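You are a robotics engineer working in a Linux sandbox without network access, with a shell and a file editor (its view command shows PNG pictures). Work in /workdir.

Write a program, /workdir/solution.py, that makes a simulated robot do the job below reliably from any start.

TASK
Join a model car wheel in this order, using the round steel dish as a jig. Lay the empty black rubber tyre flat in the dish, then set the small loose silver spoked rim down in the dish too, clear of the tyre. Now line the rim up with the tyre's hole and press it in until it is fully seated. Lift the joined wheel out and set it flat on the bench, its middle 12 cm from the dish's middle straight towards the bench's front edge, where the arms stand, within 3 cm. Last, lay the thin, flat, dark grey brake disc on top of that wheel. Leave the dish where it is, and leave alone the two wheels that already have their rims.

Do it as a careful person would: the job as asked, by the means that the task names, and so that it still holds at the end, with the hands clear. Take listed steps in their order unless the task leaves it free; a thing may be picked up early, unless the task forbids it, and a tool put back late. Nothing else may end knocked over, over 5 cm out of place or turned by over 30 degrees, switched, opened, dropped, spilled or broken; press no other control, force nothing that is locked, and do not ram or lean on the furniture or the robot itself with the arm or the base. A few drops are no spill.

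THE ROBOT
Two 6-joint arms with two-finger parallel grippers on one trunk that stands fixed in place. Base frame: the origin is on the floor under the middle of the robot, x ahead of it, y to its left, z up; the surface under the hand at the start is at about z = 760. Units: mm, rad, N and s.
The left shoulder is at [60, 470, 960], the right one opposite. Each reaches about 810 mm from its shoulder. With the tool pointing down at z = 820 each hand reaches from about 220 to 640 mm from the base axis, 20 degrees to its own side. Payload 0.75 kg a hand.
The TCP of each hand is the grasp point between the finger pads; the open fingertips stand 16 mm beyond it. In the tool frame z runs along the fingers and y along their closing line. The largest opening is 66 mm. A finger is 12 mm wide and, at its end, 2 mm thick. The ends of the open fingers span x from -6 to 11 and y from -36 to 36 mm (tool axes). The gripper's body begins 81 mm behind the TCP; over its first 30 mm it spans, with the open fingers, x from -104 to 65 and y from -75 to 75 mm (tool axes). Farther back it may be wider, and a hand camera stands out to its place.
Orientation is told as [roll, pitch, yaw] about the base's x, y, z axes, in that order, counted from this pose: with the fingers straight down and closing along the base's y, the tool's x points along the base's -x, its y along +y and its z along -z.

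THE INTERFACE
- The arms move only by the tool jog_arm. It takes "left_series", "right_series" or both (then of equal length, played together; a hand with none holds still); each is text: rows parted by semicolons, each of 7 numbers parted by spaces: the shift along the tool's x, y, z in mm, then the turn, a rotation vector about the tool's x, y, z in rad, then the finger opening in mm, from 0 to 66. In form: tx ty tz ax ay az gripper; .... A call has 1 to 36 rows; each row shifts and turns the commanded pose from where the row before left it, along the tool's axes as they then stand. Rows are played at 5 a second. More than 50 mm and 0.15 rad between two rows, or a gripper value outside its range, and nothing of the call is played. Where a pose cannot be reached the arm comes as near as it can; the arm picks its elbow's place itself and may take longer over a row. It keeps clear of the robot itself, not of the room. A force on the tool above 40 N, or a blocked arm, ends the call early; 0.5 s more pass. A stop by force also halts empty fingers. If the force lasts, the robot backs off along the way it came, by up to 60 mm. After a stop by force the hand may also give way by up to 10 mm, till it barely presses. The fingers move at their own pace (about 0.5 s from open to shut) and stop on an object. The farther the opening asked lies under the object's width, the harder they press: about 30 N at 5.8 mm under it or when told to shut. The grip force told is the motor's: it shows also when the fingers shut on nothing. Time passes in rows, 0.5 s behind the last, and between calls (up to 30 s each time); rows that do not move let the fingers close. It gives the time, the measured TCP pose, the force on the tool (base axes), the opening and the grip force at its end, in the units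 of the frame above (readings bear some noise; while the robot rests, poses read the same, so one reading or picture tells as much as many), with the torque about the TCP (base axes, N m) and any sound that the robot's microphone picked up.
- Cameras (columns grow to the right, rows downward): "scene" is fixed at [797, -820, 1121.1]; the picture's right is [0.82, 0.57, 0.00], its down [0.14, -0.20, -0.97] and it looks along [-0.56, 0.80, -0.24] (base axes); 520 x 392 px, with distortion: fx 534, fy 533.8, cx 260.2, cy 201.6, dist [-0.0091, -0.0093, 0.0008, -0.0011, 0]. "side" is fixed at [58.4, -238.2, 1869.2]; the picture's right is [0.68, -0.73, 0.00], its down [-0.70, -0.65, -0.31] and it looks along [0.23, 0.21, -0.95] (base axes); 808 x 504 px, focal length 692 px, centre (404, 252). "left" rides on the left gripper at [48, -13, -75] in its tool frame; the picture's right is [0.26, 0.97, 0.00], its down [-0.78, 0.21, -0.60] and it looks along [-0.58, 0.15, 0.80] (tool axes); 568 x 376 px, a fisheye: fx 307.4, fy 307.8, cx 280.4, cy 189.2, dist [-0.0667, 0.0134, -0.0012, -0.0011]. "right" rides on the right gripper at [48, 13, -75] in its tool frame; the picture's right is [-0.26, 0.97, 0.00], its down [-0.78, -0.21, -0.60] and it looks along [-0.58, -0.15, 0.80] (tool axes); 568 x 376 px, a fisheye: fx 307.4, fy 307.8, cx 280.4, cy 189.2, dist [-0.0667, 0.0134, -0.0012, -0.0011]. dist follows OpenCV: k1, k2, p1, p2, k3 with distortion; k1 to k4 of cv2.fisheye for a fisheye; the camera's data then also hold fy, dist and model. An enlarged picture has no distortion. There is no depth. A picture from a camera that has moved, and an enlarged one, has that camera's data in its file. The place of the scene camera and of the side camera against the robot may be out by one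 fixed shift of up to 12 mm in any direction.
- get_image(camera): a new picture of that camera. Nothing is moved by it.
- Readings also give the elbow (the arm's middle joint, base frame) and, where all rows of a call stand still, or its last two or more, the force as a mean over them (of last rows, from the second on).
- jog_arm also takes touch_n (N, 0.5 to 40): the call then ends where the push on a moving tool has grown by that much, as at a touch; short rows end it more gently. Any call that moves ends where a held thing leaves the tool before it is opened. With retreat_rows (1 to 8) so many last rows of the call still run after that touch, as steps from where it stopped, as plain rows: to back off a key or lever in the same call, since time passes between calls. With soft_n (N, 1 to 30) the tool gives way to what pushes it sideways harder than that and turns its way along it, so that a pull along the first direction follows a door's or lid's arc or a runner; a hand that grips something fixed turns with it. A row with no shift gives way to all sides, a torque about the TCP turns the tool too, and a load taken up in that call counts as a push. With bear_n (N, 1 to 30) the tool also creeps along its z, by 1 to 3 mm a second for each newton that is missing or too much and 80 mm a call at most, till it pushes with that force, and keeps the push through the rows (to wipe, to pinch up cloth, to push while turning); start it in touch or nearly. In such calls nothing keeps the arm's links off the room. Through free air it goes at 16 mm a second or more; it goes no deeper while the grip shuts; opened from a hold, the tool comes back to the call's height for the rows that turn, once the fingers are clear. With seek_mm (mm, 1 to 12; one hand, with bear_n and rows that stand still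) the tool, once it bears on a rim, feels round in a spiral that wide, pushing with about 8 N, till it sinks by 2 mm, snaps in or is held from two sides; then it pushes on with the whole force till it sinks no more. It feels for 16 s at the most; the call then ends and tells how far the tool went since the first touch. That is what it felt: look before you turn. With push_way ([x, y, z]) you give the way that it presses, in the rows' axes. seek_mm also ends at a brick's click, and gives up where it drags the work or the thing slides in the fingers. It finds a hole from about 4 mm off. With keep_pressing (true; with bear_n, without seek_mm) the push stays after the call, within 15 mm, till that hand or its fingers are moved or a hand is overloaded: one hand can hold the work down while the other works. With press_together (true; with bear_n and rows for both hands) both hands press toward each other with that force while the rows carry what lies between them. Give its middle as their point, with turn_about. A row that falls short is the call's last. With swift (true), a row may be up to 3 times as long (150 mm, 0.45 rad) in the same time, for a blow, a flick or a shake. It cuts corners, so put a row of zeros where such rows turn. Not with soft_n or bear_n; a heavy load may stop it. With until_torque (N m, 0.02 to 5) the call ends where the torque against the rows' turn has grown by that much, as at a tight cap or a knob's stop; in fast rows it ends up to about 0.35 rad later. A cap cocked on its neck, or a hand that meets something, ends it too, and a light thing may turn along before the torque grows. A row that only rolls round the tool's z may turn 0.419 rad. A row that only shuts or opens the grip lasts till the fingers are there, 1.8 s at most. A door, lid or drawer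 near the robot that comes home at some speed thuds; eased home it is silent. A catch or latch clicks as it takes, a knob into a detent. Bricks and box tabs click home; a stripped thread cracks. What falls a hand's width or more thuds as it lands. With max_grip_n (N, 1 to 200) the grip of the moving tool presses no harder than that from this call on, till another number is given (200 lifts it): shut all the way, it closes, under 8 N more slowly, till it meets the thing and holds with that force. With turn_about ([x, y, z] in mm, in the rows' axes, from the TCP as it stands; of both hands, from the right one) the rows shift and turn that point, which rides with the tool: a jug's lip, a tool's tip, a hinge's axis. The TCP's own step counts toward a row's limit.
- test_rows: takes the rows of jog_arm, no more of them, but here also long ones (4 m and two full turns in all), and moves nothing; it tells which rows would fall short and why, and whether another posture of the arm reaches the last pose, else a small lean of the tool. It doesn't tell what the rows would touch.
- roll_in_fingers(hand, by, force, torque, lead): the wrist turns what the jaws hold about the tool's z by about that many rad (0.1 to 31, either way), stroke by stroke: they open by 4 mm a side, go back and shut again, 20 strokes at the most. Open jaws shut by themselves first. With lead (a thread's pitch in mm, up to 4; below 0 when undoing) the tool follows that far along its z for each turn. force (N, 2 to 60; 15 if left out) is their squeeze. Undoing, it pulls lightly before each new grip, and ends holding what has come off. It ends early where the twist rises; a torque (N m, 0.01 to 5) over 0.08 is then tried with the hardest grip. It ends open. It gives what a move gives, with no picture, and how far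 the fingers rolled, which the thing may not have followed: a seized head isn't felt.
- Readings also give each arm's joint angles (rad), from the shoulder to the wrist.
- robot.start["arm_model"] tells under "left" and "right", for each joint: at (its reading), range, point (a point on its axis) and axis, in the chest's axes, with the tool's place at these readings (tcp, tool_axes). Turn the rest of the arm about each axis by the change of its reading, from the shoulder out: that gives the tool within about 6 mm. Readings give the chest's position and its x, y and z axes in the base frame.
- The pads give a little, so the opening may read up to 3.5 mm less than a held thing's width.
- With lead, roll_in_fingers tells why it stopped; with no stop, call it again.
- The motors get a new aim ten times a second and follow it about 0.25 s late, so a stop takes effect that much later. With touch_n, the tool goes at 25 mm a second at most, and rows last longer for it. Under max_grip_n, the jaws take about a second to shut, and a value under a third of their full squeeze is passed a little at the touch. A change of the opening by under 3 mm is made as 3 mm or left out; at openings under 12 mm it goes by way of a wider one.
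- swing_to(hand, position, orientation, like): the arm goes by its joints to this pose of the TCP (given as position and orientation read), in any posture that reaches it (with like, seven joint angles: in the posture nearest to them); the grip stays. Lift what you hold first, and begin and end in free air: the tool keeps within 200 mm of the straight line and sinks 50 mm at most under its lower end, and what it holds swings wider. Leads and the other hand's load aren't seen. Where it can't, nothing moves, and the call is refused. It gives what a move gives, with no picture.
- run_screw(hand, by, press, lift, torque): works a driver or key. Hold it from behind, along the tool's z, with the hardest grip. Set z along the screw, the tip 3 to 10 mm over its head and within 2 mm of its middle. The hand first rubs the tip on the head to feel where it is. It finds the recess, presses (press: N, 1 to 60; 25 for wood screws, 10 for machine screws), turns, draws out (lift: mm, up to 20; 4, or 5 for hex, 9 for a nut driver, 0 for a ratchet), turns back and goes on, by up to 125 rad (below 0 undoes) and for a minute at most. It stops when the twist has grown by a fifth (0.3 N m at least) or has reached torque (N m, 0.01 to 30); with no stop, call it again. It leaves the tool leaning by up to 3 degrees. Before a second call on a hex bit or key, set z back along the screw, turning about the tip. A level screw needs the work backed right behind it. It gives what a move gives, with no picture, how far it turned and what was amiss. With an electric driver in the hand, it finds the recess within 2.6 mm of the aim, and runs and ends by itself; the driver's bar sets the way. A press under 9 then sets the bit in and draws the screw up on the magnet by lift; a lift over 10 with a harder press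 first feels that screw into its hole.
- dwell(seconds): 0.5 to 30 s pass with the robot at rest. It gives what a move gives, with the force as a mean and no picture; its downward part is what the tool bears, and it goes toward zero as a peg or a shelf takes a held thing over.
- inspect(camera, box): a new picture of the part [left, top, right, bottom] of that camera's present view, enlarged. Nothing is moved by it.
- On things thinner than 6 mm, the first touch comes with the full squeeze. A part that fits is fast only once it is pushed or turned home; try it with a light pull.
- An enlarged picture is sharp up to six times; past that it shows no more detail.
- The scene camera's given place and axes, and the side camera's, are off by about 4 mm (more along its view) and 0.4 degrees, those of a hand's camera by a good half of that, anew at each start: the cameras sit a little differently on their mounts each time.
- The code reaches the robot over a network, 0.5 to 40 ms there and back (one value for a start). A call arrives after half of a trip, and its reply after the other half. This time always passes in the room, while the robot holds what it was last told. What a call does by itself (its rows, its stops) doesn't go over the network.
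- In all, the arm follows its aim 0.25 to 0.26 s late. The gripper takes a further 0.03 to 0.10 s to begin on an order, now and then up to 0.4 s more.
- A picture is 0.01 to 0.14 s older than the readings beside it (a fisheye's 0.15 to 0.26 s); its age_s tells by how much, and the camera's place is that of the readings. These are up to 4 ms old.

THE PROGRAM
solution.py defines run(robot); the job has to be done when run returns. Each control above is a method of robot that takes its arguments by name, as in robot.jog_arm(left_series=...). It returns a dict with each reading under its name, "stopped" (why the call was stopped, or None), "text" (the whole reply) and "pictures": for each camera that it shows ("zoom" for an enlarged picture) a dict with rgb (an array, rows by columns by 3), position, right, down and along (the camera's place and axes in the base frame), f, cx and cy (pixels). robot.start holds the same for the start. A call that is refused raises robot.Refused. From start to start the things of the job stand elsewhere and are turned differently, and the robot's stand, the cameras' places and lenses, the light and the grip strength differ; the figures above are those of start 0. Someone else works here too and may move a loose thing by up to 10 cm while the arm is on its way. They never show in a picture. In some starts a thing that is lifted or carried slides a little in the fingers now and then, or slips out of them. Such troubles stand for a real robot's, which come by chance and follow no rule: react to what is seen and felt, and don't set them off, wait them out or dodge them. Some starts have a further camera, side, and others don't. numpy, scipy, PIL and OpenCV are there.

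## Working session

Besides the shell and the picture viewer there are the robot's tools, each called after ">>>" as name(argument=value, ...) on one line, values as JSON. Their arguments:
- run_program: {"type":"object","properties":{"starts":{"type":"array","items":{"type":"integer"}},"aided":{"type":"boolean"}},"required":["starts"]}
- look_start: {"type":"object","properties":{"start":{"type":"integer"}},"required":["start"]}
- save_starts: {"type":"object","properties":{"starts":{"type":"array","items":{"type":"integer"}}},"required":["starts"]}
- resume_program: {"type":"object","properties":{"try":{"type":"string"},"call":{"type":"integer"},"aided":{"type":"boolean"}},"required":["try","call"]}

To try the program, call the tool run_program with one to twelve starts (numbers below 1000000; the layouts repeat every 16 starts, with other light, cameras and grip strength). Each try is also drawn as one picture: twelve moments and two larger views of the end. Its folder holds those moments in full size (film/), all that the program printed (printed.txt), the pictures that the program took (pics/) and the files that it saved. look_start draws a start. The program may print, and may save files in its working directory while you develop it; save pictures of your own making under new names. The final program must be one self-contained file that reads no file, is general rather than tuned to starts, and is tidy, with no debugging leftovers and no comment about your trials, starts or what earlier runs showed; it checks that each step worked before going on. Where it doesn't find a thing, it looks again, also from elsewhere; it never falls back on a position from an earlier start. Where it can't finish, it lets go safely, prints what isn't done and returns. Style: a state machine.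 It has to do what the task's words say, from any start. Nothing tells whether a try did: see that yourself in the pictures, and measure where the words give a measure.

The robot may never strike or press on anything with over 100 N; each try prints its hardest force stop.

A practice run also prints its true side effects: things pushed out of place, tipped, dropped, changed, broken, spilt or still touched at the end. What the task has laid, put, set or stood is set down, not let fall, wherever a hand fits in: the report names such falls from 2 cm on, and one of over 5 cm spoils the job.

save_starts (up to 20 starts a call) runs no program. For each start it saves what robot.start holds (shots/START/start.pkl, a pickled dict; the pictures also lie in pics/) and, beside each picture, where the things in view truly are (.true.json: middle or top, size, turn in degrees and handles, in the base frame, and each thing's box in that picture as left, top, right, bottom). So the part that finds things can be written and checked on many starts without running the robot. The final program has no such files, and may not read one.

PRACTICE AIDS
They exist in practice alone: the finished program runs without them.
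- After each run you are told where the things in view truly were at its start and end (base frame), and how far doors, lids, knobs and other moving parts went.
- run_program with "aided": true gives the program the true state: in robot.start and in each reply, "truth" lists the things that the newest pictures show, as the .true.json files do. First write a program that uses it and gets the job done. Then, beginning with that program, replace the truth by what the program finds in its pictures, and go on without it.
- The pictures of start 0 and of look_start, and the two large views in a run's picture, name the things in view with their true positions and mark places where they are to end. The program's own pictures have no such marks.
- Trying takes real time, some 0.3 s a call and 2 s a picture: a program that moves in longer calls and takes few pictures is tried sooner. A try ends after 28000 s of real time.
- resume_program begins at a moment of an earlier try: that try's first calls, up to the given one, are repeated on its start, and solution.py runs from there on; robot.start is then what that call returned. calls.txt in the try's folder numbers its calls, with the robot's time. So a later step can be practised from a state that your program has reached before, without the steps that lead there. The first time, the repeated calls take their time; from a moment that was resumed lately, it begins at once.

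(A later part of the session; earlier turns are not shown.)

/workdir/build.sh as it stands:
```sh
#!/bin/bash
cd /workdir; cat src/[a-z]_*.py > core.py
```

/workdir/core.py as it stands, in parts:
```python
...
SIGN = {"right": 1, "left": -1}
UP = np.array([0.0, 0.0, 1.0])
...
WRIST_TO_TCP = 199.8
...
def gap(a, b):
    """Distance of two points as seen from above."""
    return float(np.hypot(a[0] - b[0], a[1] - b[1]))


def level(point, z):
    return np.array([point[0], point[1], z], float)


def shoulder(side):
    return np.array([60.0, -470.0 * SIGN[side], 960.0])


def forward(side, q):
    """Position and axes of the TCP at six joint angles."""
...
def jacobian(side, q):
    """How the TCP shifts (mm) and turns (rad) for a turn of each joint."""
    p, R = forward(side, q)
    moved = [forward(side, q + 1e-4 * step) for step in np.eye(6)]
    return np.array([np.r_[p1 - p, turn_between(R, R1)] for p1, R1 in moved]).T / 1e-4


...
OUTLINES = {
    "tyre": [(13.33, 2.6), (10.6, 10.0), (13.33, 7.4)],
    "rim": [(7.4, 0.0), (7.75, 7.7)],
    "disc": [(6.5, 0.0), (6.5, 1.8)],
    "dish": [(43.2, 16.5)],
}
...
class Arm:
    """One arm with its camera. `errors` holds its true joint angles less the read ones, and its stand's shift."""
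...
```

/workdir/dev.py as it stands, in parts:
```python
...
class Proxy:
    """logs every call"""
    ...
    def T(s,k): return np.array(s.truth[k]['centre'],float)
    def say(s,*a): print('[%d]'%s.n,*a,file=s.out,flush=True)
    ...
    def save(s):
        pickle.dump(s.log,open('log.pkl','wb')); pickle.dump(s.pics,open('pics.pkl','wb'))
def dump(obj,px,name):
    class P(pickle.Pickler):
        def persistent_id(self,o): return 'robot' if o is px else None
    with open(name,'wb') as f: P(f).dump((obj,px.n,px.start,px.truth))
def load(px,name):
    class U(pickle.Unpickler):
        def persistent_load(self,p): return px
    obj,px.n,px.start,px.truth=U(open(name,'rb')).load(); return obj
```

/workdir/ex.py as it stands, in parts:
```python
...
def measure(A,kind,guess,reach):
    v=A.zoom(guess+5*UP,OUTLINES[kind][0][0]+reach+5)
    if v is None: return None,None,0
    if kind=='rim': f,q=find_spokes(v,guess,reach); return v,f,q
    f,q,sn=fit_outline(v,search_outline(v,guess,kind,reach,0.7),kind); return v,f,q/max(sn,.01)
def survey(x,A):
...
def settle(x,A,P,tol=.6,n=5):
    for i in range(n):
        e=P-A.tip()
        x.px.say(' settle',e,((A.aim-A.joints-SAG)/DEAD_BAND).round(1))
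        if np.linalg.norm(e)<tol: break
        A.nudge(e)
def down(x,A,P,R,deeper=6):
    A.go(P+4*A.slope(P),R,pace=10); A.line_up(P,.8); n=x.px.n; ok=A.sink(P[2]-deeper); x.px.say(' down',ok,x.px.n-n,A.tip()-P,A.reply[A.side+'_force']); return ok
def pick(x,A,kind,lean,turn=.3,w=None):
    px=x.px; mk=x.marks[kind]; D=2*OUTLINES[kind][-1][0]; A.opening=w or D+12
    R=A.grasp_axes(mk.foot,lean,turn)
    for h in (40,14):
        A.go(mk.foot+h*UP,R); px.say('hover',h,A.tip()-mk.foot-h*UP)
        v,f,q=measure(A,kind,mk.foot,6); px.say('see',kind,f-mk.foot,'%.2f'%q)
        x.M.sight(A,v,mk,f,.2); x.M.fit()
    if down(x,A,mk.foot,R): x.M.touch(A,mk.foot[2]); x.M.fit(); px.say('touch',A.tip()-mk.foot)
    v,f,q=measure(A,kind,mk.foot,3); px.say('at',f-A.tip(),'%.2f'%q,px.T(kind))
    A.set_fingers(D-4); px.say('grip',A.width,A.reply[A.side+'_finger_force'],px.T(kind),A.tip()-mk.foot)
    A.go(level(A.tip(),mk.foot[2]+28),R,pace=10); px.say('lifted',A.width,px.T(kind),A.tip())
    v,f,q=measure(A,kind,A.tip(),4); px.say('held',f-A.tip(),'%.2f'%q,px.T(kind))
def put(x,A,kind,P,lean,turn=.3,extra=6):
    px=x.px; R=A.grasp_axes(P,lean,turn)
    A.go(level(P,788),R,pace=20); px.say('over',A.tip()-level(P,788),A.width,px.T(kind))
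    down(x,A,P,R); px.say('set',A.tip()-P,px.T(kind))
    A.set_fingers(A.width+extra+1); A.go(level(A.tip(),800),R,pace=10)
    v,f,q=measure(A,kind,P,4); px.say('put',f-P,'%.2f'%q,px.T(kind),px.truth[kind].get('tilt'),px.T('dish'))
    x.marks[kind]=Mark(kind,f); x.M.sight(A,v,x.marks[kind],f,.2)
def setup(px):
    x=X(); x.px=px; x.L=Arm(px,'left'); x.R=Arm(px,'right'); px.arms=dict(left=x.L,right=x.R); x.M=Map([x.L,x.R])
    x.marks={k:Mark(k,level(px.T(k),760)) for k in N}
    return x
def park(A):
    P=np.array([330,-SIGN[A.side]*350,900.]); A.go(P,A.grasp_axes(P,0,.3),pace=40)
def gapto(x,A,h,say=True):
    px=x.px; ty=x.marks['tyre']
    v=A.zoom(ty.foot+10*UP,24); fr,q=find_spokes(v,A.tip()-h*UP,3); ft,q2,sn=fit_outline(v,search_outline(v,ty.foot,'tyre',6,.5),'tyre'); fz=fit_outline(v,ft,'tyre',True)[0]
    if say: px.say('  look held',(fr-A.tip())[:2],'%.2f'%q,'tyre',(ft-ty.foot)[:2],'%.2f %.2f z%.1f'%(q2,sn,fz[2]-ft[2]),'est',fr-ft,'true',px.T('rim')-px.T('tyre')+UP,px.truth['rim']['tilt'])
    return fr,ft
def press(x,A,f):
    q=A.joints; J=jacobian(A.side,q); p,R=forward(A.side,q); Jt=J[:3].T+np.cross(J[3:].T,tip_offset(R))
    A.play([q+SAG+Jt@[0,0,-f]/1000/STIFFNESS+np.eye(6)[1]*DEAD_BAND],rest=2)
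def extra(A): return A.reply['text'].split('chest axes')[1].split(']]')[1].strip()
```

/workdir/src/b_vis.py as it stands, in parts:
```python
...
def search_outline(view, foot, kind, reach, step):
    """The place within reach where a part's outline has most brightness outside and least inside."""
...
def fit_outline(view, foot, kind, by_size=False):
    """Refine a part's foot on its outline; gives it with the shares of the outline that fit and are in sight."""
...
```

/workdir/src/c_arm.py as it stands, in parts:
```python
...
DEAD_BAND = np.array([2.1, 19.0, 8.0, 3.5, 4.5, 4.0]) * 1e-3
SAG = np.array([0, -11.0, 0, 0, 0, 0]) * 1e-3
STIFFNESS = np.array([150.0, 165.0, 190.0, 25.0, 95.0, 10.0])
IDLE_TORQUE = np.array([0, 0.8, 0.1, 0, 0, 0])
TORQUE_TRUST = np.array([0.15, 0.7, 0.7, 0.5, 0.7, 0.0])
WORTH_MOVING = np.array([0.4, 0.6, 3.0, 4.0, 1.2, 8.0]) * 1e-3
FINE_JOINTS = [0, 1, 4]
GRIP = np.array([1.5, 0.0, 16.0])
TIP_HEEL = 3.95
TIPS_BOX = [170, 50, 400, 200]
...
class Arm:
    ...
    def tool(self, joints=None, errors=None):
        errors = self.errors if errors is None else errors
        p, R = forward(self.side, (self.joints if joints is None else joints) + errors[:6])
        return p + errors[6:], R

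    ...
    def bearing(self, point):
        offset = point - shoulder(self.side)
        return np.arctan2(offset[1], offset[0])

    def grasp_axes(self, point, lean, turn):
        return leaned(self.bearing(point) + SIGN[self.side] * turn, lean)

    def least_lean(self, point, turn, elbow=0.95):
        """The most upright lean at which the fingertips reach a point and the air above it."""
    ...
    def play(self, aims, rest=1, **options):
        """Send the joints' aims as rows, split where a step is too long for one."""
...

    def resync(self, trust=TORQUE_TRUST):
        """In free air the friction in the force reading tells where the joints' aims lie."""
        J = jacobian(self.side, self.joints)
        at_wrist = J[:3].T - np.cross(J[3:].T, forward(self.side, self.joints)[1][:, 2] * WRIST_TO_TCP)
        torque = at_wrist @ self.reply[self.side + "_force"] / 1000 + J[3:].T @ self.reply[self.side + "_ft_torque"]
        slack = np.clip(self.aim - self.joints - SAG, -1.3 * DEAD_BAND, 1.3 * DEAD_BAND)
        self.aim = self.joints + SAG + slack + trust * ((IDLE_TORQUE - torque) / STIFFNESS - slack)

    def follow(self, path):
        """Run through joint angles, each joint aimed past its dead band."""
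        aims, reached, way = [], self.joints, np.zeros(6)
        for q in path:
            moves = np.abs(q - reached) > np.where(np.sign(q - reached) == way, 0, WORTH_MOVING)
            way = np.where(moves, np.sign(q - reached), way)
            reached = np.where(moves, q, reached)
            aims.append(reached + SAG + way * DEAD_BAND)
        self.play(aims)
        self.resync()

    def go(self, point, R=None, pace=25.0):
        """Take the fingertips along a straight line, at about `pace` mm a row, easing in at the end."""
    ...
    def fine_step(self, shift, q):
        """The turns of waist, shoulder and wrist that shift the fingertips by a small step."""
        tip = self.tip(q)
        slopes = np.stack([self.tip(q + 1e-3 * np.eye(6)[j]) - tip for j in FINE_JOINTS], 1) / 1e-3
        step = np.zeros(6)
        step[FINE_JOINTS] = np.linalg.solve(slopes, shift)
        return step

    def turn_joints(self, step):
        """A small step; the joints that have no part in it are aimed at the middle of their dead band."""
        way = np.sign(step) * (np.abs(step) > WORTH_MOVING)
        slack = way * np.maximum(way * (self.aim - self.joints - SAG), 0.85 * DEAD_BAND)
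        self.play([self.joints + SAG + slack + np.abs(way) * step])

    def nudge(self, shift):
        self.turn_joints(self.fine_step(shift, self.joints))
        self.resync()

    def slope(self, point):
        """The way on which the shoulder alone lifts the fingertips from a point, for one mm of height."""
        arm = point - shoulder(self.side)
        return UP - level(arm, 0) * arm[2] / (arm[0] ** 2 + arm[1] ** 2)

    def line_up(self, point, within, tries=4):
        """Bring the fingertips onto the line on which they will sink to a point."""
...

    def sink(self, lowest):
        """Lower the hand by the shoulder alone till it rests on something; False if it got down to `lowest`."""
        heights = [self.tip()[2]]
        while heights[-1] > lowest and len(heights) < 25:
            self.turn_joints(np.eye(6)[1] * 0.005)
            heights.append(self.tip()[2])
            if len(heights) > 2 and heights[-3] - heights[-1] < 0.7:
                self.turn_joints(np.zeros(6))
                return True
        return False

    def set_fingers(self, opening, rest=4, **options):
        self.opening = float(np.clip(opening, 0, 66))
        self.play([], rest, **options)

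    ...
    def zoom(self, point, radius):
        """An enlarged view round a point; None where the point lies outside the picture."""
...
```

```bash
cd /workdir && grep -A4 trial runs/013_start4/log.txt | grep -v '^--' | cut -c1-170 | grep -v trial | awk 'NR%4!=0' | head -60; python3 -c "
import json,glob
for t in json.load(open(glob.glob('shots/4/pics/*side*.true.json')[0] if glob.glob('shots/4/pics/*side*.true.json') else glob.glob('shots/4/*side*.true.json')[0])):
    if 'wheel' in t['name'] or 'tyre' in t['name']: print(t)
"
```

```text
[80]   look held [-0.14 -0.2 ] 0.76 tyre [-0.    0.28] 0.48 0.49 z0.5 est [ 0.77 -0.9  12.17] true [ 1. -1. 13.] 0
[85]   depth 0.2 [1.42 0.11] [0.9, -0.9, -1.7] 
[86]   look held [-0.13 -0.24] 0.74 tyre [0.63 0.02] 0.50 0.52 z0.7 est [0.81 0.03 9.77] true [ 1.  0. 10.] 1
[96]   depth 1.6 [ 1.21 -1.2 ] [10.4, -11.7, -0.6] 
[97]   look held [-0.03 -0.11] 0.62 tyre [ 1.59 -1.69] 0.53 0.53 z0.5 est [-0.25  0.6   8.39] true [0. 0. 9.] 4
[106]   look held [-0.1  -0.05] 0.62 tyre [-0.62 -0.3 ] 0.47 0.47 z1.0 est [ 1.36 -1.66 17.63] true [ 1. -2. 18.] 3
[115]   look held [-0.09 -0.07] 0.61 tyre [0.69 0.54] 0.53 0.53 z0.8 est [-0.02  0.14  5.8 ] true [ 0. -1.  6.] 3
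[121]   look held [-0.05 -0.12] 0.61 tyre [ 0.03 -0.27] 0.36 0.44 z1.3 est [ 2.01 -2.37 16.  ] true [ 2. -3. 16.] 3
[128]   depth 1.7 [ 4.39 -5.23] [17.0, -18.2, -0.4] 
[138]   look held [-0.08 -0.1 ] 0.64 tyre [ 0.19 -0.13] 0.37 0.53 z1.4 est [-1.29 -1.95 17.17] true [-1. -3. 18.] 3
[146]   depth 1.4 [-1.28 -2.38] [9.5, -9.3, -1.0] 
[147]   look held [-0.08 -0.09] 0.62 tyre [-0.66 -1.43] 0.51 0.52 z0.7 est [-0.61 -0.97  8.57] true [-1. -1.  9.] 3
[162]   depth 1.3 [ 0.02 -2.42] [5.2, -4.5, 0.5] 
[163]   look held [ 0.05 -0.17] 0.59 tyre [ 0.58 -1.02] 0.50 0.50 z0.7 est [-0.41 -1.51  8.71] true [ 0. -2.  9.] 3
[172]   look held [-0.08 -0.1 ] 0.61 tyre [ 0.56 -0.88] 0.39 0.55 z1.5 est [-0.28  0.62 12.66] true [ 1. -1. 13.] 3
[179]   look held [-0.11 -0.08] 0.59 tyre [ 0.85 -1.34] 0.47 0.49 z0.5 est [ 1.23 -0.1   8.61] true [ 2. -1.  9.] 3
[185]   look held [-0.13 -0.07] 0.61 tyre [-0.19  0.09] 0.47 0.47 z0.6 est [ 1.18 -1.14 12.63] true [ 2. -2. 13.] 3
[190]   depth -0.2 [ 4.22 -5.  ] [-4.5, 4.4, 1.0] 
[199]   look held [0.01 0.18] 0.59 tyre [-0.04 -0.15] 0.47 0.47 z0.8 est [ 1.04 -1.62 14.94] true [ 0. -2. 14.] 4
[206]   depth 3.7 [ 1.76 -1.88] [-8.4, 9.5, -1.0] 
[207]   look held [-0.03  0.22] 0.58 tyre [ 1.88 -2.22] 0.52 0.53 z1.0 est [-0.14  0.38  6.3 ] true [0. 0. 6.] 4
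[219]   depth -0.0 [ 1.2  -0.34] [-4.8, 5.4, 0.8] 
[220]   look held [-0.01  0.16] 0.59 tyre [ 0.11 -0.49] 0.49 0.50 z0.9 est [ 1.09  0.16 10.03] true [1. 0. 9.] 3
[227]   look held [-0.07  0.23] 0.58 tyre [-0.3  -0.17] 0.48 0.48 z0.8 est [ 1.25 -0.57 15.52] true [ 1. -1. 15.] 4
[233]   look held [-0.02  0.17] 0.61 tyre [0.32 0.2 ] 0.53 0.53 z0.9 est [ 1.16  0.99 10.27] true [ 2.  0. 10.] 3
[242]   look held [-0.03  0.19] 0.61 tyre [-0.3  -0.07] 0.41 0.43 z0.9 est [ 1.63 -2.03 15.34] true [ 1. -2. 15.] 4
[248]   depth -2.2 [ 2.27 -1.39] [-14.4, 14.7, -1.4] 
[257]   look held [-0.07  0.24] 0.59 tyre [-0.25  0.1 ] 0.40 0.43 z0.9 est [ 1.43 -2.61 16.68] true [ 2. -3. 16.] 4
[262]   depth 0.5 [-0.8  -1.14] [19.5, -19.9, -0.1] 
[263]   look held [-0.05  0.21] 0.58 tyre [-0.76 -0.41] 0.50 0.51 z0.6 est [-0.05 -0.74  9.45] true [ 0. -1.  9.] 3
[273]   depth -2.6 [ 2.45 -3.11] [-10.0, 10.0, -1.4] 
[274]   look held [-0.03  0.2 ] 0.59 tyre [ 0.46 -1.94] 0.26 0.46 z2.5 est [ 2.   -1.19 12.63] true [ 1. -2. 12.] 3
[283]   look held [-0.02  0.21] 0.58 tyre [-0.19  0.21] 0.43 0.44 z0.5 est [ 2.59 -1.16 15.95] true [ 2. -2. 15.] 4
[289]   look held [0.03 0.16] 0.59 tyre [-0.24 -0.09] 0.51 0.52 z0.8 est [ 1.03  0.59 10.08] true [1. 0. 9.] 3
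[298]   look held [0.02 0.21] 0.57 tyre [-0.22 -0.09] 0.48 0.49 z0.8 est [ 0.82 -0.61  9.82] true [ 1. -1.  9.] 4
[301]   depth 0.3 [ 0.87 -0.56] [10.1, -9.8, -1.6] 
[303] open [0. 1. 7.] Traceback (most recent call last):
  File "<string>", line 4, in <module>
    if 'wheel' in t['name'] or 'tyre' in t['name']: print(t)
                  ~^^^^^^^^
TypeError: string indices must be integers, not 'str'
```

```bash
cd /workdir && python3 - <<'E'
import re
s=open('src/c_arm.py').read()
a=s.index('    def resync(self'); b=s.index('    def follow(self')
s=s[:a]+'''    def slack(self):
        """How far each joint's aim lies from the joint, as its motor's torque tells."""
        J = jacobian(self.side, self.joints)
        at_wrist = J[:3].T - np.cross(J[3:].T, forward(self.side, self.joints)[1][:, 2] * WRIST_TO_TCP)
        torque = at_wrist @ self.reply[self.side + "_force"] / 1000 + J[3:].T @ self.reply[self.side + "_ft_torque"]
        return (IDLE_TORQUE - torque) / STIFFNESS

    def resync(self, trust):
        """In free air the friction in the force reading tells where the joints' aims lie."""
        slack = np.clip(self.aim - self.joints - SAG, -2 * DEAD_BAND, 2 * DEAD_BAND)
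        self.aim = self.joints + SAG + slack + trust * TORQUE_TRUST * (self.slack() - slack)

'''+s[b:]
s=s.replace("TORQUE_TRUST = np.array([0.15, 0.7, 0.7, 0.5, 0.7, 0.0])","TORQUE_TRUST = np.array([0.3, 1.0, 1.0, 0.7, 1.0, 0.0])")
s=s.replace("""        self.play(aims)
        self.resync()
""","""        far = np.abs(path[-1] - self.joints).max() > 0.25
        self.play(aims, rest=2)
        self.resync(0.6 if far else 0.25)
""")
s=s.replace("""        self.turn_joints(self.fine_step(shift, self.joints))
        self.resync()
""","""        self.turn_joints(self.fine_step(shift, self.joints))
        self.resync(0.2)
""")
a=s.index('    def sink(self'); b=s.index('    def set_fingers')
s=s[:a]+'''    def sink(self, z, beyond=6.0):
        """Lower the hand by the shoulder alone till it bears lightly on the level z; tells how far above z it ends."""
        tip = self.tip()
        drop = max(tip[2] - z, 0) + beyond
        turn = drop / gap(tip, shoulder(self.side))
        self.play([self.joints + SAG + SHOULDER * (DEAD_BAND + turn * share)
                   for share in np.linspace(0, 1, int(drop / 2) + 2)], rest=2)
        return self.tip()[2] - z

    def relax(self):
        self.play([self.joints + SAG])

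'''+s[b:]
s=s.replace("FINE_JOINTS = [0, 1, 4]\n","FINE_JOINTS = [0, 1, 4]\nWAIST, SHOULDER = np.eye(6)[:2]\n")
open('src/c_arm.py','w').write(s)
s=open('ex.py').read()
s=s.replace("ok=A.sink(P[2]-deeper); x.px.say(' down',ok,x.px.n-n,A.tip()-P,A.reply[A.side+'_force']); return ok","r=A.sink(P[2],deeper); x.px.say(' down',A.tip()-P,(A.slack()*1000).round()); A.relax(); return r>2-deeper")
s=s.replace("D=2*OUTLINES[kind][-1][0]; A.opening","D=dict(tyre=25.8,rim=15,disc=13)[kind]; A.opening")
open('ex.py','w').write(s)
E
./build.sh
cat > solution.py <<'E'
import sys; sys.path.insert(0,'/workdir')
from ex import *
def run(robot):
    px=Proxy(robot); rng=np.random.default_rng(1)
    try:
        x=setup(px); A=x.L; park(x.R); survey(x,A)
        dish=x.marks['dish'].foot; lean=A.least_lean(dish+[8,-8,0],.3,1.1); px.say('lean',lean*57.3)
        u=A.grasp_axes(dish,0,.3)[:,0]
        px.tag='tyre'; pick(x,A,'tyre',lean); put(x,A,'tyre',dish+12*u+3.7*UP,lean)
        px.tag='rim'; pick(x,A,'rim',lean); put(x,A,'rim',dish-14*u+3.7*UP,lean)
        rim=x.marks['rim']; ty=x.marks['tyre']; R=A.grasp_axes(rim.foot,lean,.3); px.tag='regrip'
        A.opening=24; A.go(rim.foot+14*UP,R); v,f,q=measure(A,'rim',rim.foot,4); px.say('see',f-rim.foot,q)
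        A.go(f+6*UP,R,pace=8); settle(x,A,f+4.5*UP,tol=.7)
        A.set_fingers(9); px.say('grip',A.width,A.reply['left_finger_force'],A.tip()-f,px.T('rim'))
        h=A.tip()[2]-f[2]; top=ty.foot[2]+10; R=A.tool()[1]
        A.go(level(A.tip(),top+h+8),R,pace=8); px.say('up',A.width,A.tip(),px.T('rim'))
        px.tag='insert'; P=ty.foot.copy(); P0=P.copy()
        N=14
        for k in range(N):
            A.go(level(P,top+h+6),R,pace=8)
            fr,ft=gapto(x,A,h,False); ty.foot[:2]=ft[:2]; held=fr-A.tip(); d0=px.T('dish')
            b=A.bearing(ft); rad=np.array([np.cos(b),np.sin(b),0]); d=np.cross(UP,rad)
            if (ft-P0)@d>0: d=-d
            th=np.radians([10,14][k%2]); T=Rotation.from_rotvec(np.cross(UP,d)*th).as_matrix()
            off=rng.normal(0,.6,3)*[1,1,0]
            P=level(ft,top)-1.7*d+off-T@held
            A.go(P+5*A.slope(P),T@R,pace=8); ok=A.line_up(P,.6); e=A.tip()-P+off; e=e-e[2]*A.slope(P)
            def st(name):
                Rn=A.tool()[1]; c=A.tip()+Rn@R.T@held; v=A.zoom(ty.foot+10*UP,24); ft2,q2,sn=fit_outline(v,search_outline(v,ty.foot,'tyre',7,.5),'tyre')
                px.say('  %s depth %.1f rel r%.1f d%.1f tyre r%.1f d%.1f q%.2f/%.2f'%(name,top-c[2],(c-ft2)@rad,(c-ft2)@d,(ft2-ft)@rad,(ft2-ft)@d,q2,sn),(A.slack()*1000).round()[:5],px.T('rim')-px.T('tyre'),px.truth['rim']['tilt'],px.truth['tyre']['tilt'],(px.T('dish')-d0)[:2])
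            px.say('trial',k,'th',th*57.3,'lined r%.1f d%.1f'%(e@rad,e@d),A.joints)
            A.sink(P[2],5); st('sunk')
            s=np.sign(d@np.cross(UP,rad)*SIGN[A.side]); L=gap(P,shoulder(A.side)); q=A.joints
            A.play([q+SAG]+[q+SAG+WAIST*s*(DEAD_BAND+t*4.7/L) for t in np.linspace(0,1,4)]); st('dragged')
            A.sink(P[2]-3,5); st('sunk2'); A.relax()
            P=A.tip()
            if k<N-1: A.go(level(A.tip(),top+h+6),T@R,pace=8); ty.foot+=3*d
        dump(x,px,'state2.pkl'); px.say('saved')
        A.set_fingers(19); px.say('open',px.T('rim')-px.T('tyre'),extra(A)); A.go(level(A.tip(),795),R,pace=8); A.zoom(ty.foot+10*UP,24); px.say('off',px.truth['rim'],px.truth['tyre'])
        v,f,q=measure(A,'tyre',ty.foot,8); ty.foot[:2]=f[:2]; A.set_fingers(0); P=f+10*UP
        down(x,A,P,R); px.say('on',A.tip()-P,px.T('rim')-px.T('tyre'))
        for F in (5,10,15,20,25,30):
            press(x,A,F); px.say('press',F,A.tip()-P,A.reply['left_force'],px.T('rim')-px.T('tyre'),px.T('dish'),extra(A))
        A.relax(); A.go(level(A.tip(),795),R,pace=8); A.zoom(ty.foot+10*UP,24); px.say('off',px.truth['rim'],px.truth['tyre'])
        px.tag='wheel'; pick(x,A,'tyre',lean,w=34); px.say(px.truth['rim'],px.truth['tyre'])
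    finally: px.save()
E
```

```text
(no output)
```

>>> run_program(starts=[4], aided=true)

```text
start 4: the program crashed; ended at 319 s after 268 calls; force stops 1, the hardest at 40 N; side effects: parts dish is still touched; picture: runs/014_start4/film.png
truly, at the start (base frame, mm): front model tyre middle [352.0, 19.0, 765.0], turned -127.0 degrees; steel parts dish middle [473.0, -11.0, 768.0], turned -90.0 degrees; front silver model wheel middle [390.0, 100.0, 764.0], turned -90.0 degrees; bench front strip top [315.0, 50.0, 760.0], turned -90.0 degrees; grey brake disc middle [347.0, -200.0, 762.0], turned 117.0 degrees; steel tweezers middle [456.0, -250.0, 764.0], turned -90.0 degrees; tweezers leaf middle [452.0, -250.0, 763.0], turned to -0.0 degrees (shut 0.0, open 4.0); red cabin tub middle [506.0, 103.0, 771.0], turned -70.0 degrees; black chassis pan middle [667.0, -105.0, 770.0], turned -90.0 degrees; small clear bag middle [630.0, 38.0, 763.0]; red headlamp cover pair middle [658.0, 26.0, 761.0], turned -99.0 degrees; red car seat middle [625.0, 251.0, 771.0], turned -150.0 degrees; instruction sheet middle [704.0, -237.0, 760.0], its own corners [[576.0, -146.0, 760.0], [575.0, -328.0, 760.0], [832.0, -328.0, 760.0], [833.0, -147.0, 760.0]], 100% lying open; model engine middle [718.0, -107.0, 774.0], turned -90.0 degrees; kit box lid middle [595.0, -432.0, 780.0], turned 0.0 degrees; left-hand red intake duct middle [647.0, 215.0, 765.0], turned -52.0 degrees
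truly, at the end (base frame, mm): front model tyre middle [373.0, -45.0, 765.0], turned -132.0 degrees; steel parts dish middle [477.0, -8.0, 768.0], turned -92.0 degrees; front silver model wheel middle [406.0, 82.0, 764.0], turned 25.0 degrees; bench front strip top [315.0, 50.0, 760.0], turned -90.0 degrees; grey brake disc middle [347.0, -200.0, 762.0], turned 117.0 degrees; red cabin tub middle [506.0, 103.0, 771.0], turned -70.0 degrees; small clear bag middle [630.0, 38.0, 763.0]; red headlamp cover pair middle [658.0, 26.0, 761.0], turned -99.0 degrees; black chassis pan middle [667.0, -105.0, 770.0], turned -90.0 degrees; tweezers leaf middle [452.0, -250.0, 763.0], turned to -0.0 degrees (shut 0.0, open 4.0); toothpick middle [687.0, 30.0, 766.0], turned -171.0 degrees; steel tweezers middle [456.0, -250.0, 764.0], turned -90.0 degrees; red dashboard middle [693.0, 16.0, 769.0], turned -169.0 degrees; toothpick middle [698.0, 86.0, 761.0], turned -100.0 degrees; black rear subframe middle [727.0, 41.0, 762.0], turned -110.0 degrees; black exhaust manifold middle [724.0, 30.0, 761.0], turned -80.0 degrees
truly, parts that move: tweezers leaf turns from 0 (shut) to 4 (open) degrees: -0 at the start, -0 to -0 on the way, -0 at the end
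Traceback (most recent call last):
  File "solution.py", line 43, in run
    press(x,A,F); px.say('press',F,A.tip()-P,A.reply['left_force'],px.T('rim')-px.T('tyre'),px.T('dish'),extra(A))
    ~~~~~^^^^^^^
  File "/workdir/ex.py", line 64, in press
    A.play([q+SAG+Jt@[0,0,-f]/1000/STIFFNESS+np.eye(6)[1]*DEAD_BAND],rest=2)
    ~~~~~~^^^^^^^^^^^^^^^^^^^^^^^^^^^^^^^^^^^^^^^^^^^^^^^^^^^^^^^^^^^^^^^^^^
  File "/workdir/core.py", line 482, in play
    raise Interrupted(self.reply["stopped"])
core.Interrupted: stopped in row 3 (left hand): the force on the tool passed its limit at 40 N (the readings are from after the stop); the commanded pose is now the measured one
```

```bash
cd /workdir && cut -c1-190 runs/014_start4/log.txt | head -70
```

```text
[4] eye True [ 44.81 -13.54 -70.55]
[6] survey ['tyre', 'rim'] 0.76 [-0.53 -0.38  0.47]
[9] survey ['tyre', 'rim'] 0.84 [-2.3   3.87 -9.63]
[12] survey ['tyre', 'disc', 'dish', 'rim'] 0.73 [3.62 4.92 2.56]
[15] survey ['tyre', 'dish'] 0.00 [3.18 3.83 0.29]
[18] survey ['tyre'] 0.13 [ 0.66 -1.75  1.02]
[18] fit 0.10279829001356099 0.49415651924291837 [-0.   -0.13  0.6  -3.76  0.87  1.32] [ 0.   -0.   -2.38] {'tyre': array([2.66, 9.65]), 'rim': array([ 0.43, 10.68]), 'dish': array([ 2.49, 1
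[18] lean 28.002062518997022
[19] hover 40 [0.3  0.78 1.75]
[20] see tyre [3.1 5.2 0. ] 0.00
[21] hover 14 [-0.73 -1.63  2.02]
[22] see tyre [1.  5.9 0. ] 0.00
[25]  down [-0.37 -0.28 -2.71] [ 2. 27. -3. -5.  2. -9.]
[26] touch [-0.62 -0.26 -1.55]
[27] at [-2.38  0.76  1.55] 0.00 [373. -45. 765.]
[28] grip 22.1 0.0 [373. -45. 765.] [-0.83 -0.25 -1.34]
[29] lifted 22.1 [373. -45. 765.] [355.63  33.44 787.18]
[30] held [3.7 3.7 0. ] 0.00 [373. -45. 765.]
[31] over [ 1.3  -0.13 -1.43] 22.1 [373. -45. 765.]
[33]  down [ 0.65  0.21 -2.36] [ 0. 27.  2. -0.  5. -1.]
[34] set [ 0.95  0.23 -2.04] [373. -45. 765.]
[37] put [-4. -4.  0.] 0.00 [373. -45. 765.] 0 [473. -12. 768.]
[38] hover 40 [-0.49 -0.84  3.4 ]
[39] see rim [-1.99 -6.45  0.  ] 0.24
[40] hover 14 [-0.57 -1.65 -0.78]
[41] see rim [ 2.5  -0.41  0.  ] 0.19
[46]  down [-1.36 -1.06 -1.29] [ 3. 20.  3. -4. -1. -8.]
[47] touch [-1.44 -1.21 -0.56]
[48] at [-0.16 -0.13  0.56] 0.18 [394.  98. 764.]
[49] grip 11.0 0.0 [406.  82. 764.] [-1.83 -1.24 -0.26]
[50] lifted 11.0 [406.  82. 764.] [391.84 116.17 788.71]
[51] held [-3.62 -0.3   0.  ] 0.08 [406.  82. 764.]
[52] over [-1.27  1.54 -1.39] 11.0 [406.  82. 764.]
[57]  down [-0.63 -0.17 -1.07] [ 1. 29.  2.  4. -1.  8.]
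[58] set [-0.36 -0.06 -0.9 ] [406.  82. 764.]
[61] put [3.26 2.   0.  ] 0.08 [406.  82. 764.] 0 [475. -10. 768.]
[63] see [2.02 1.48 0.  ] 0.05662101566851128
[64]  settle [ 1.17 -0.12 -0.57] [-1.   0.9  0.   0.3 -1.8 -0.4]
[65]  settle [-1.59  1.33 -1.86] [-0.8  0.9  0.1 -1.3 -0.2  1.1]
[66]  settle [-0.84  0.99 -0.99] [-1.1  1.  -0.1 -0.3  1.8  0.2]
[67]  settle [ 1.67 -0.94  1.08] [-1.3  1.  -0.2  0.6  0.1  0.1]
[68]  settle [ 0.64 -0.35  0.65] [-0.  -0.   0.   0.1 -1.5  1. ]
[70] grip 10.1 0.1 [ 1.75 -0.38  5.61] [406.  82. 764.]
[71] up 10.1 [481.99  22.98 786.46] [406.  82. 764.]
[78] trial 0 th 10.000736613927508 lined r-0.2 d0.6 [0.73 0.87 1.18 0.62 0.67 2.4 ]
[80]   sunk depth 4.6 rel r-0.6 d3.1 tyre r-1.1 d-4.3 q0.00/0.48 [-3. 19. -1.  4.  0.] [ 33. 127.  -1.] 0 0 [0. 0.]
[82]   dragged depth 3.9 rel r0.6 d7.1 tyre r-2.9 d-4.1 q0.00/0.53 [-3.  4. -6. -3.  4.] [ 33. 127.  -1.] 0 0 [0. 0.]
[84]   sunk2 depth 9.2 rel r-1.0 d7.1 tyre r-2.9 d-4.1 q0.00/0.57 [ 2. 19. -2. -1.  1.] [ 33. 127.  -1.] 0 0 [0. 0.]
[89] trial 1 th 14.001031259498511 lined r-0.3 d-0.1 [0.73 0.86 1.19 0.72 0.69 2.36]
[91]   sunk depth 6.7 rel r-0.4 d-12.0 tyre r-1.0 d9.5 q0.00/0.33 [ 1. 17. -1.  3.  4.] [ 33. 127.  -1.] 0 0 [0. 0.]
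[93]   dragged depth 6.3 rel r0.8 d-4.6 tyre r-1.9 d6.2 q0.00/0.47 [-5.  5.  3.  5. -5.] [ 33. 127.  -1.] 0 0 [0. 0.]
[95]   sunk2 depth 13.0 rel r-2.3 d1.6 tyre r0.1 d-0.7 q0.00/0.48 [-4. 21. -1.  3.  0.] [ 33. 127.  -1.] 0 0 [0. 0.]
[101] trial 2 th 10.000736613927508 lined r-0.7 d0.4 [0.86 0.83 1.23 0.04 0.59 2.83]
[103]   sunk depth 4.7 rel r7.1 d-2.3 tyre r-9.5 d0.9 q0.00/0.23 [-0. 18.  4. -3. -5.] [ 33. 127.  -1.] 0 0 [0. 0.]
[105]   dragged depth 4.3 rel r8.3 d2.4 tyre r-9.9 d0.6 q0.00/0.24 [-1.  1.  2. -3.  2.] [ 33. 127.  -1.] 0 0 [0. 0.]
[107]   sunk2 depth 8.7 rel r1.3 d6.3 tyre r-3.7 d-3.3 q0.00/0.29 [-0. 17.  5. -1. -4.] [ 33. 127.  -1.] 0 0 [0. 0.]
[113] trial 3 th 14.001031259498511 lined r-0.1 d-0.0 [0.72 0.87 1.19 0.71 0.7  2.36]
[115]   sunk depth 4.1 rel r-3.3 d-3.7 tyre r2.4 d1.2 q0.00/0.50 [ 1. 16.  3. -4. -5.] [ 33. 127.  -1.] 0 0 [0. 0.]
[117]   dragged depth 4.1 rel r-0.9 d1.0 tyre r-0.1 d1.4 q0.00/0.44 [-5.  1. -7. -2.  4.] [ 33. 127.  -1.] 0 0 [0. 0.]
[119]   sunk2 depth 7.3 rel r-4.5 d-0.1 tyre r2.7 d1.6 q0.00/0.55 [-3. 19.  5.  5. -4.] [ 33. 127.  -1.] 0 0 [0. 0.]
[125] trial 4 th 10.000736613927508 lined r0.3 d-0.3 [0.74 0.86 1.19 0.62 0.67 2.42]
[127]   sunk depth 2.0 rel r0.1 d-12.8 tyre r-0.3 d9.5 q0.00/0.47 [ 0. 22.  8.  6.  0.] [ 33. 127.  -1.] 0 0 [0. 0.]
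[129]   dragged depth 1.6 rel r-1.1 d1.0 tyre r1.4 d0.8 q0.00/0.42 [-7.  2.  3.  4.  0.] [ 33. 127.  -1.] 0 0 [0. 0.]
[131]   sunk2 depth 8.1 rel r-3.4 d0.9 tyre r1.7 d0.5 q0.00/0.53 [-6. 22. -3.  2.  4.] [ 33. 127.  -1.] 0 0 [0. 0.]
[137] trial 5 th 14.001031259498511 lined r0.4 d0.5 [0.72 0.88 1.17 0.71 0.7  2.36]
[139]   sunk depth 2.1 rel r-0.2 d-10.8 tyre r0.1 d8.5 q0.00/0.48 [-1. 17.  8.  4. -4.] [ 33. 127.  -1.] 0 0 [0. 0.]
[141]   dragged depth 3.5 rel r-0.3 d-7.7 tyre r-1.0 d9.5 q0.00/0.46 [-6.  2. -6. -5.  4.] [ 33. 127.  -1.] 0 0 [0. 0.]
[143]   sunk2 depth 7.1 rel r-4.4 d-0.1 tyre r1.4 d0.8 q0.00/0.54 [-4. 16.  2.  4. -2.] [ 33. 127.  -1.] 0 0 [0. 0.]
[151] trial 6 th 10.000736613927508 lined r0.3 d-0.3 [0.74 0.85 1.2  0.62 0.65 2.42]
[153]   sunk depth 3.9 rel r-2.9 d-3.6 tyre r2.5 d-0.2 q0.00/0.49 [ 0. 18.  6.  3.  1.] [ 33. 127.  -1.] 0 0 [0. 0.]
```

```bash
cd /workdir && python3 - <<'E'
import pickle
L=pickle.load(open('runs/014_start4/log.pkl','rb'))
for e in L[:24]:
    print(e['n'],e['name'],e['r'].get('time'),{k:v['centre'] for k,v in e['truth'].items() if k in('tyre','rim','dish')},e['r'].get('left_position'))
E
grep fit runs/013_start4/log.txt | head -2; grep fit runs/014_start4/log.txt | head -2; python3 t_tau.py 014_start4 4 left 1 22
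```

```text
1 jog_arm 7.6 {'tyre': [352.0, 19.0, 765.0], 'dish': [473.0, -11.0, 768.0], 'rim': [390.0, 100.0, 764.0]} [341.6, 93.9, 983.2]
2 jog_arm 13.6 {'tyre': [352.0, 19.0, 765.0], 'dish': [473.0, -11.0, 768.0], 'rim': [390.0, 100.0, 764.0]} [368.4, 92.3, 896.8]
3 jog_arm 14.5 {'tyre': [352.0, 19.0, 765.0], 'dish': [473.0, -11.0, 768.0], 'rim': [390.0, 100.0, 764.0]} [368.4, 92.3, 896.7]
4 inspect None {'tyre': [352.0, 19.0, 765.0], 'dish': [473.0, -11.0, 768.0], 'rim': [390.0, 100.0, 764.0]} None
5 get_image None {'tyre': [352.0, 19.0, 765.0], 'dish': [473.0, -11.0, 768.0], 'rim': [390.0, 100.0, 764.0]} None
6 inspect None {'tyre': [352.0, 19.0, 765.0], 'dish': [473.0, -11.0, 768.0], 'rim': [390.0, 100.0, 764.0]} None
7 jog_arm 17.2 {'tyre': [352.0, 19.0, 765.0], 'dish': [473.0, -11.0, 768.0], 'rim': [390.0, 100.0, 764.0]} [446.7, 63.9, 875.4]
8 get_image None {'tyre': [352.0, 19.0, 765.0], 'dish': [473.0, -11.0, 768.0], 'rim': [390.0, 100.0, 764.0]} None
9 inspect None {'tyre': [352.0, 19.0, 765.0], 'dish': [473.0, -11.0, 768.0], 'rim': [390.0, 100.0, 764.0]} None
10 jog_arm 19.7 {'tyre': [352.0, 19.0, 765.0], 'dish': [473.0, -11.0, 768.0], 'rim': [390.0, 100.0, 764.0]} [427.9, -15.8, 937.1]
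11 get_image None {'tyre': [352.0, 19.0, 765.0], 'dish': [473.0, -11.0, 768.0], 'rim': [390.0, 100.0, 764.0]} None
12 inspect None {'tyre': [352.0, 19.0, 765.0], 'dish': [473.0, -11.0, 768.0], 'rim': [390.0, 100.0, 764.0]} None
13 jog_arm 22.2 {'tyre': [352.0, 19.0, 765.0], 'dish': [473.0, -11.0, 768.0], 'rim': [390.0, 100.0, 764.0]} [344.8, -41.1, 892.8]
14 get_image None {'tyre': [352.0, 19.0, 765.0], 'dish': [473.0, -11.0, 768.0], 'rim': [390.0, 100.0, 764.0]} None
15 inspect None {'tyre': [352.0, 19.0, 765.0], 'dish': [473.0, -11.0, 768.0], 'rim': [390.0, 100.0, 764.0]} None
16 jog_arm 24.3 {'tyre': [352.0, 19.0, 765.0], 'dish': [473.0, -11.0, 768.0], 'rim': [390.0, 100.0, 764.0]} [373.3, 9.0, 862.6]
17 get_image None {'tyre': [352.0, 19.0, 765.0], 'dish': [473.0, -11.0, 768.0], 'rim': [390.0, 100.0, 764.0]} None
18 inspect None {'tyre': [352.0, 19.0, 765.0], 'dish': [473.0, -11.0, 768.0], 'rim': [390.0, 100.0, 764.0]} None
19 jog_arm 27.9 {'tyre': [373.0, -45.0, 765.0], 'dish': [473.0, -11.0, 768.0], 'rim': [390.0, 100.0, 764.0]} [354.1, 29.6, 824.6]
20 inspect None {'tyre': [373.0, -45.0, 765.0], 'dish': [473.0, -11.0, 768.0], 'rim': [390.0, 100.0, 764.0]} None
21 jog_arm 29.7 {'tyre': [373.0, -45.0, 765.0], 'dish': [473.0, -11.0, 768.0], 'rim': [390.0, 100.0, 764.0]} [357.6, 34.5, 800.8]
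22 inspect None {'tyre': [373.0, -45.0, 765.0], 'dish': [473.0, -11.0, 768.0], 'rim': [390.0, 100.0, 764.0]} None
23 jog_arm 31.4 {'tyre': [373.0, -45.0, 765.0], 'dish': [473.0, -11.0, 768.0], 'rim': [390.0, 100.0, 764.0]} [359.9, 33.4, 790.5]
24 jog_arm 32.3 {'tyre': [373.0, -45.0, 765.0], 'dish': [473.0, -11.0, 768.0], 'rim': [390.0, 100.0, 764.0]} [360.2, 34.4, 790.7]
[18] fit 0.22662278447450848 0.35716200249804125 [-0.   -0.04  0.38 -4.48  0.73  1.54] [ 0.   -0.   -1.91] {'tyre': array([ 6.54, 10.6 ]), 'rim': array([ 4.19, 11.9 ]), 'dish': array([ 7.16, 12.86]), 'disc': array([11.16,  9.91])}
[18] fit 0.10279829001356099 0.49415651924291837 [-0.   -0.13  0.6  -3.76  0.87  1.32] [ 0.   -0.   -2.38] {'tyre': array([2.66, 9.65]), 'rim': array([ 0.43, 10.68]), 'dish': array([ 2.49, 11.66]), 'disc': array([6.19, 8.54])}
3 2 daim [0 0 0 0 0] dq [0 0 0 0 0] slack [-2 19  1  3  1] true-dr [ 0 -1 -7  3  6] dtip [ 0.  -0.  -0.1] q3 1.45
7 8 daim [ -83  244 -361   22   48] dq [ -82  242 -347   20   44] slack [ 0 18 -8  0  2] true-dr [ 3 -3 -2 -1  2] dtip [ 78.4 -28.5 -21.3] q3 1.10
10 8 daim [  83 -113   -2  143 -221] dq [  79  -77   -4  136 -220] slack [  1 -18   1   5  -5] true-dr [ 0 -4  5 -2 -4] dtip [-18.9 -79.6  61.6] q3 1.10
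13 8 daim [150  89  25 -51  97] dq [148  51  17 -47  92] slack [ 2 18  9 -4  2] true-dr [ 0 -5  6 -7 -2] dtip [-83.1 -25.4 -44.3] q3 1.11
16 6 daim [-82  48 -20 -54 141] dq [-77  52 -18 -51 142] slack [-3 18 -4 -5  4] true-dr [ 1 -2 -5 -4  1] dtip [ 28.5  50.2 -30.3] q3 1.10
19 13 daim [ -26 -242  639  392 -780] dq [ -35 -212  633  393 -769] slack [ -1 -14  10   4  -4] true-dr [-6 -3  3  6  3] dtip [-19.2  20.6 -38. ] q3 1.73
21 5 daim [-16  79  32  94 -83] dq [ -8  43  31  93 -83] slack [-5 15  8  3 -4] true-dr [ -3 -10   1   3   4] dtip [  3.6   4.9 -23.9] q3 1.76
```

```bash
cd /workdir && ls shots/4 shots/4/pics | head -20; python3 - <<'E'
import json,glob,pickle,numpy as np
from core import *
from dev import N
class Rb: pass
for s in range(16):
    T={}
    for f in glob.glob(f'shots/{s}/**/*.true.json',recursive=True):
        d=json.load(open(f)); d=d['things'] if isinstance(d,dict) else d
        for t in d: T[(t['name'],tuple(t.get('centre',t.get('top',[0,0,0]))))]=t
    r=Rb(); r.start=pickle.load(open(f'shots/{s}/start.pkl','rb')); A=[Arm(r,'left'),Arm(r,'right')]
    out=f'{s:2d} '
    for k,n in N.items():
        c=[np.array(p) for (m,p) in T if m==n][0]
        ls=[a.least_lean(level(c,760),.3,.95) for a in A]
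        out+='%s(%d,%d) %s  '%(k,c[0],c[1],'/'.join('--' if l is None else '%2d'%round(l*57.3) for l in ls))
    print(out,[(int(p[0]),int(p[1])) for m,p in T if ('wheel' in m or 'tyre' in m) and m not in N.values()])
    if s==0: print(sorted((m,int(p[0]),int(p[1])) for m,p in T if p[0]<620))
E
```

```text
shots/4:
pics
start.pkl

shots/4/pics:
000_left.json
000_left.png
000_left.true.json
000_right.json
000_right.png
000_right.true.json
000_scene.json
000_scene.png
000_scene.true.json
000_side.json
000_side.png
000_side.true.json
 0 tyre(421,143)  0/--  rim(390,100)  0/28  dish(478,-18) 23/15  disc(325,-181) 44/ 0   []
[('bench front strip', 315, 50), ('front model tyre', 421, 143), ('front silver model wheel', 390, 100), ('grey brake disc', 325, -181), ('kit box lid', 595, -432), ('red cabin tub', 506, 102), ('steel parts dish', 478, -18), ('steel tweezers', 456, -250), ('tweezers leaf', 451, -250)]
 1 tyre(284,70)  0/ 6  rim(390,100)  0/28  dish(490,-72) 39/ 6  disc(436,-157) --/ 0   []
 2 tyre(378,-34)  9/ 0  rim(390,100)  0/28  dish(486,-30) 27/14  disc(386,-180) --/ 0   []
 3 tyre(397,60)  0/18  rim(390,100)  0/28  dish(482,-41) 29/11  disc(346,-178) --/ 0   []
 4 tyre(352,19)  0/ 2  rim(390,100)  0/28  dish(473,-11) 20/15  disc(347,-200) --/ 0   []
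 5 tyre(352,95)  0/21  rim(390,200)  0/--  dish(475,29) 12/25  disc(411,-92) 29/ 0   []
 6 tyre(363,20)  0/ 4  rim(390,100)  0/28  dish(483,-64) 35/ 7  disc(304,-171) 37/ 0   []
 7 tyre(348,143)  0/34  rim(390,100)  0/28  dish(476,-78) 38/ 2  disc(386,-187) --/ 0   []
 8 tyre(342,35)  0/ 4  rim(390,150)  0/44  dish(465,24) 11/22  disc(367,-185) --/ 0   []
 9 tyre(378,44)  0/12  rim(390,200)  0/--  dish(484,23) 15/25  disc(296,-30)  0/ 0   []
10 tyre(306,134)  0/26  rim(390,200)  0/--  dish(466,49)  6/28  disc(399,-153) --/ 0   []
11 tyre(418,-16) 11/ 4  rim(440,150)  0/--  dish(538,-13) 35/29  disc(342,-112) 24/ 0   []
12 tyre(351,3)  0/ 0  rim(390,100)  0/28  dish(489,-39) 30/13  disc(334,-204) --/ 0   []
13 tyre(359,-5)  0/ 0  rim(390,150)  0/44  dish(481,-21) 24/15  disc(380,35)  0/10   []
14 tyre(379,-73) 19/ 0  rim(390,100)  0/28  dish(470,-60) 32/ 5  disc(429,-231) --/ 0   []
15 tyre(394,119)  0/34  rim(390,200)  0/--  dish(487,33) 13/28  disc(368,-89) 21/ 0   []
```

```bash
cd /workdir && tail -9 runs/014_start4/log.txt | cut -c1-220; grep -h -i -E "click|sound|thud" runs/0*/log.txt | head
```

```text
[252]   sunk2 depth 11.0 rel r-0.7 d0.2 tyre r-2.2 d0.6 q0.00/0.45 [ 1. 22. -6. -1.  4.] [ 33. 127.  -1.] 0 0 [0. 0.]
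[253] saved
[254] open [ 33. 127.  -1.] 
[256] off {'name': 'front silver model wheel', 'centre': [406.0, 82.0, 764.0], 'size': [15.0, 15.0, 8.0], 'yaw': 25.0, 'tilt': 0, 'foot_top_z': [760.0, 768.0]} {'name': 'front model tyre', 'centre': [373.0, -45.0, 765.0]
[263]  down [-1.   -0.   -4.46] [-3. 18.  3.  4.  3.  6.]
[264] on [-1.32  0.9  -5.27] [ 33. 127.  -1.]
[265] press 5 [ -2.96   3.9  -11.18] [7.1, -6.7, 7.9] [ 33. 127.  -1.] [476.  -9. 768.] 
[266] press 10 [ -3.15   3.7  -11.56] [12.1, -12.6, 16.4] [ 33. 127.  -1.] [476.  -9. 768.] 
[267] press 15 [ -3.09   3.66 -11.57] [13.9, -14.1, 23.3] [ 33. 127.  -1.] [475.  -9. 768.] 
```

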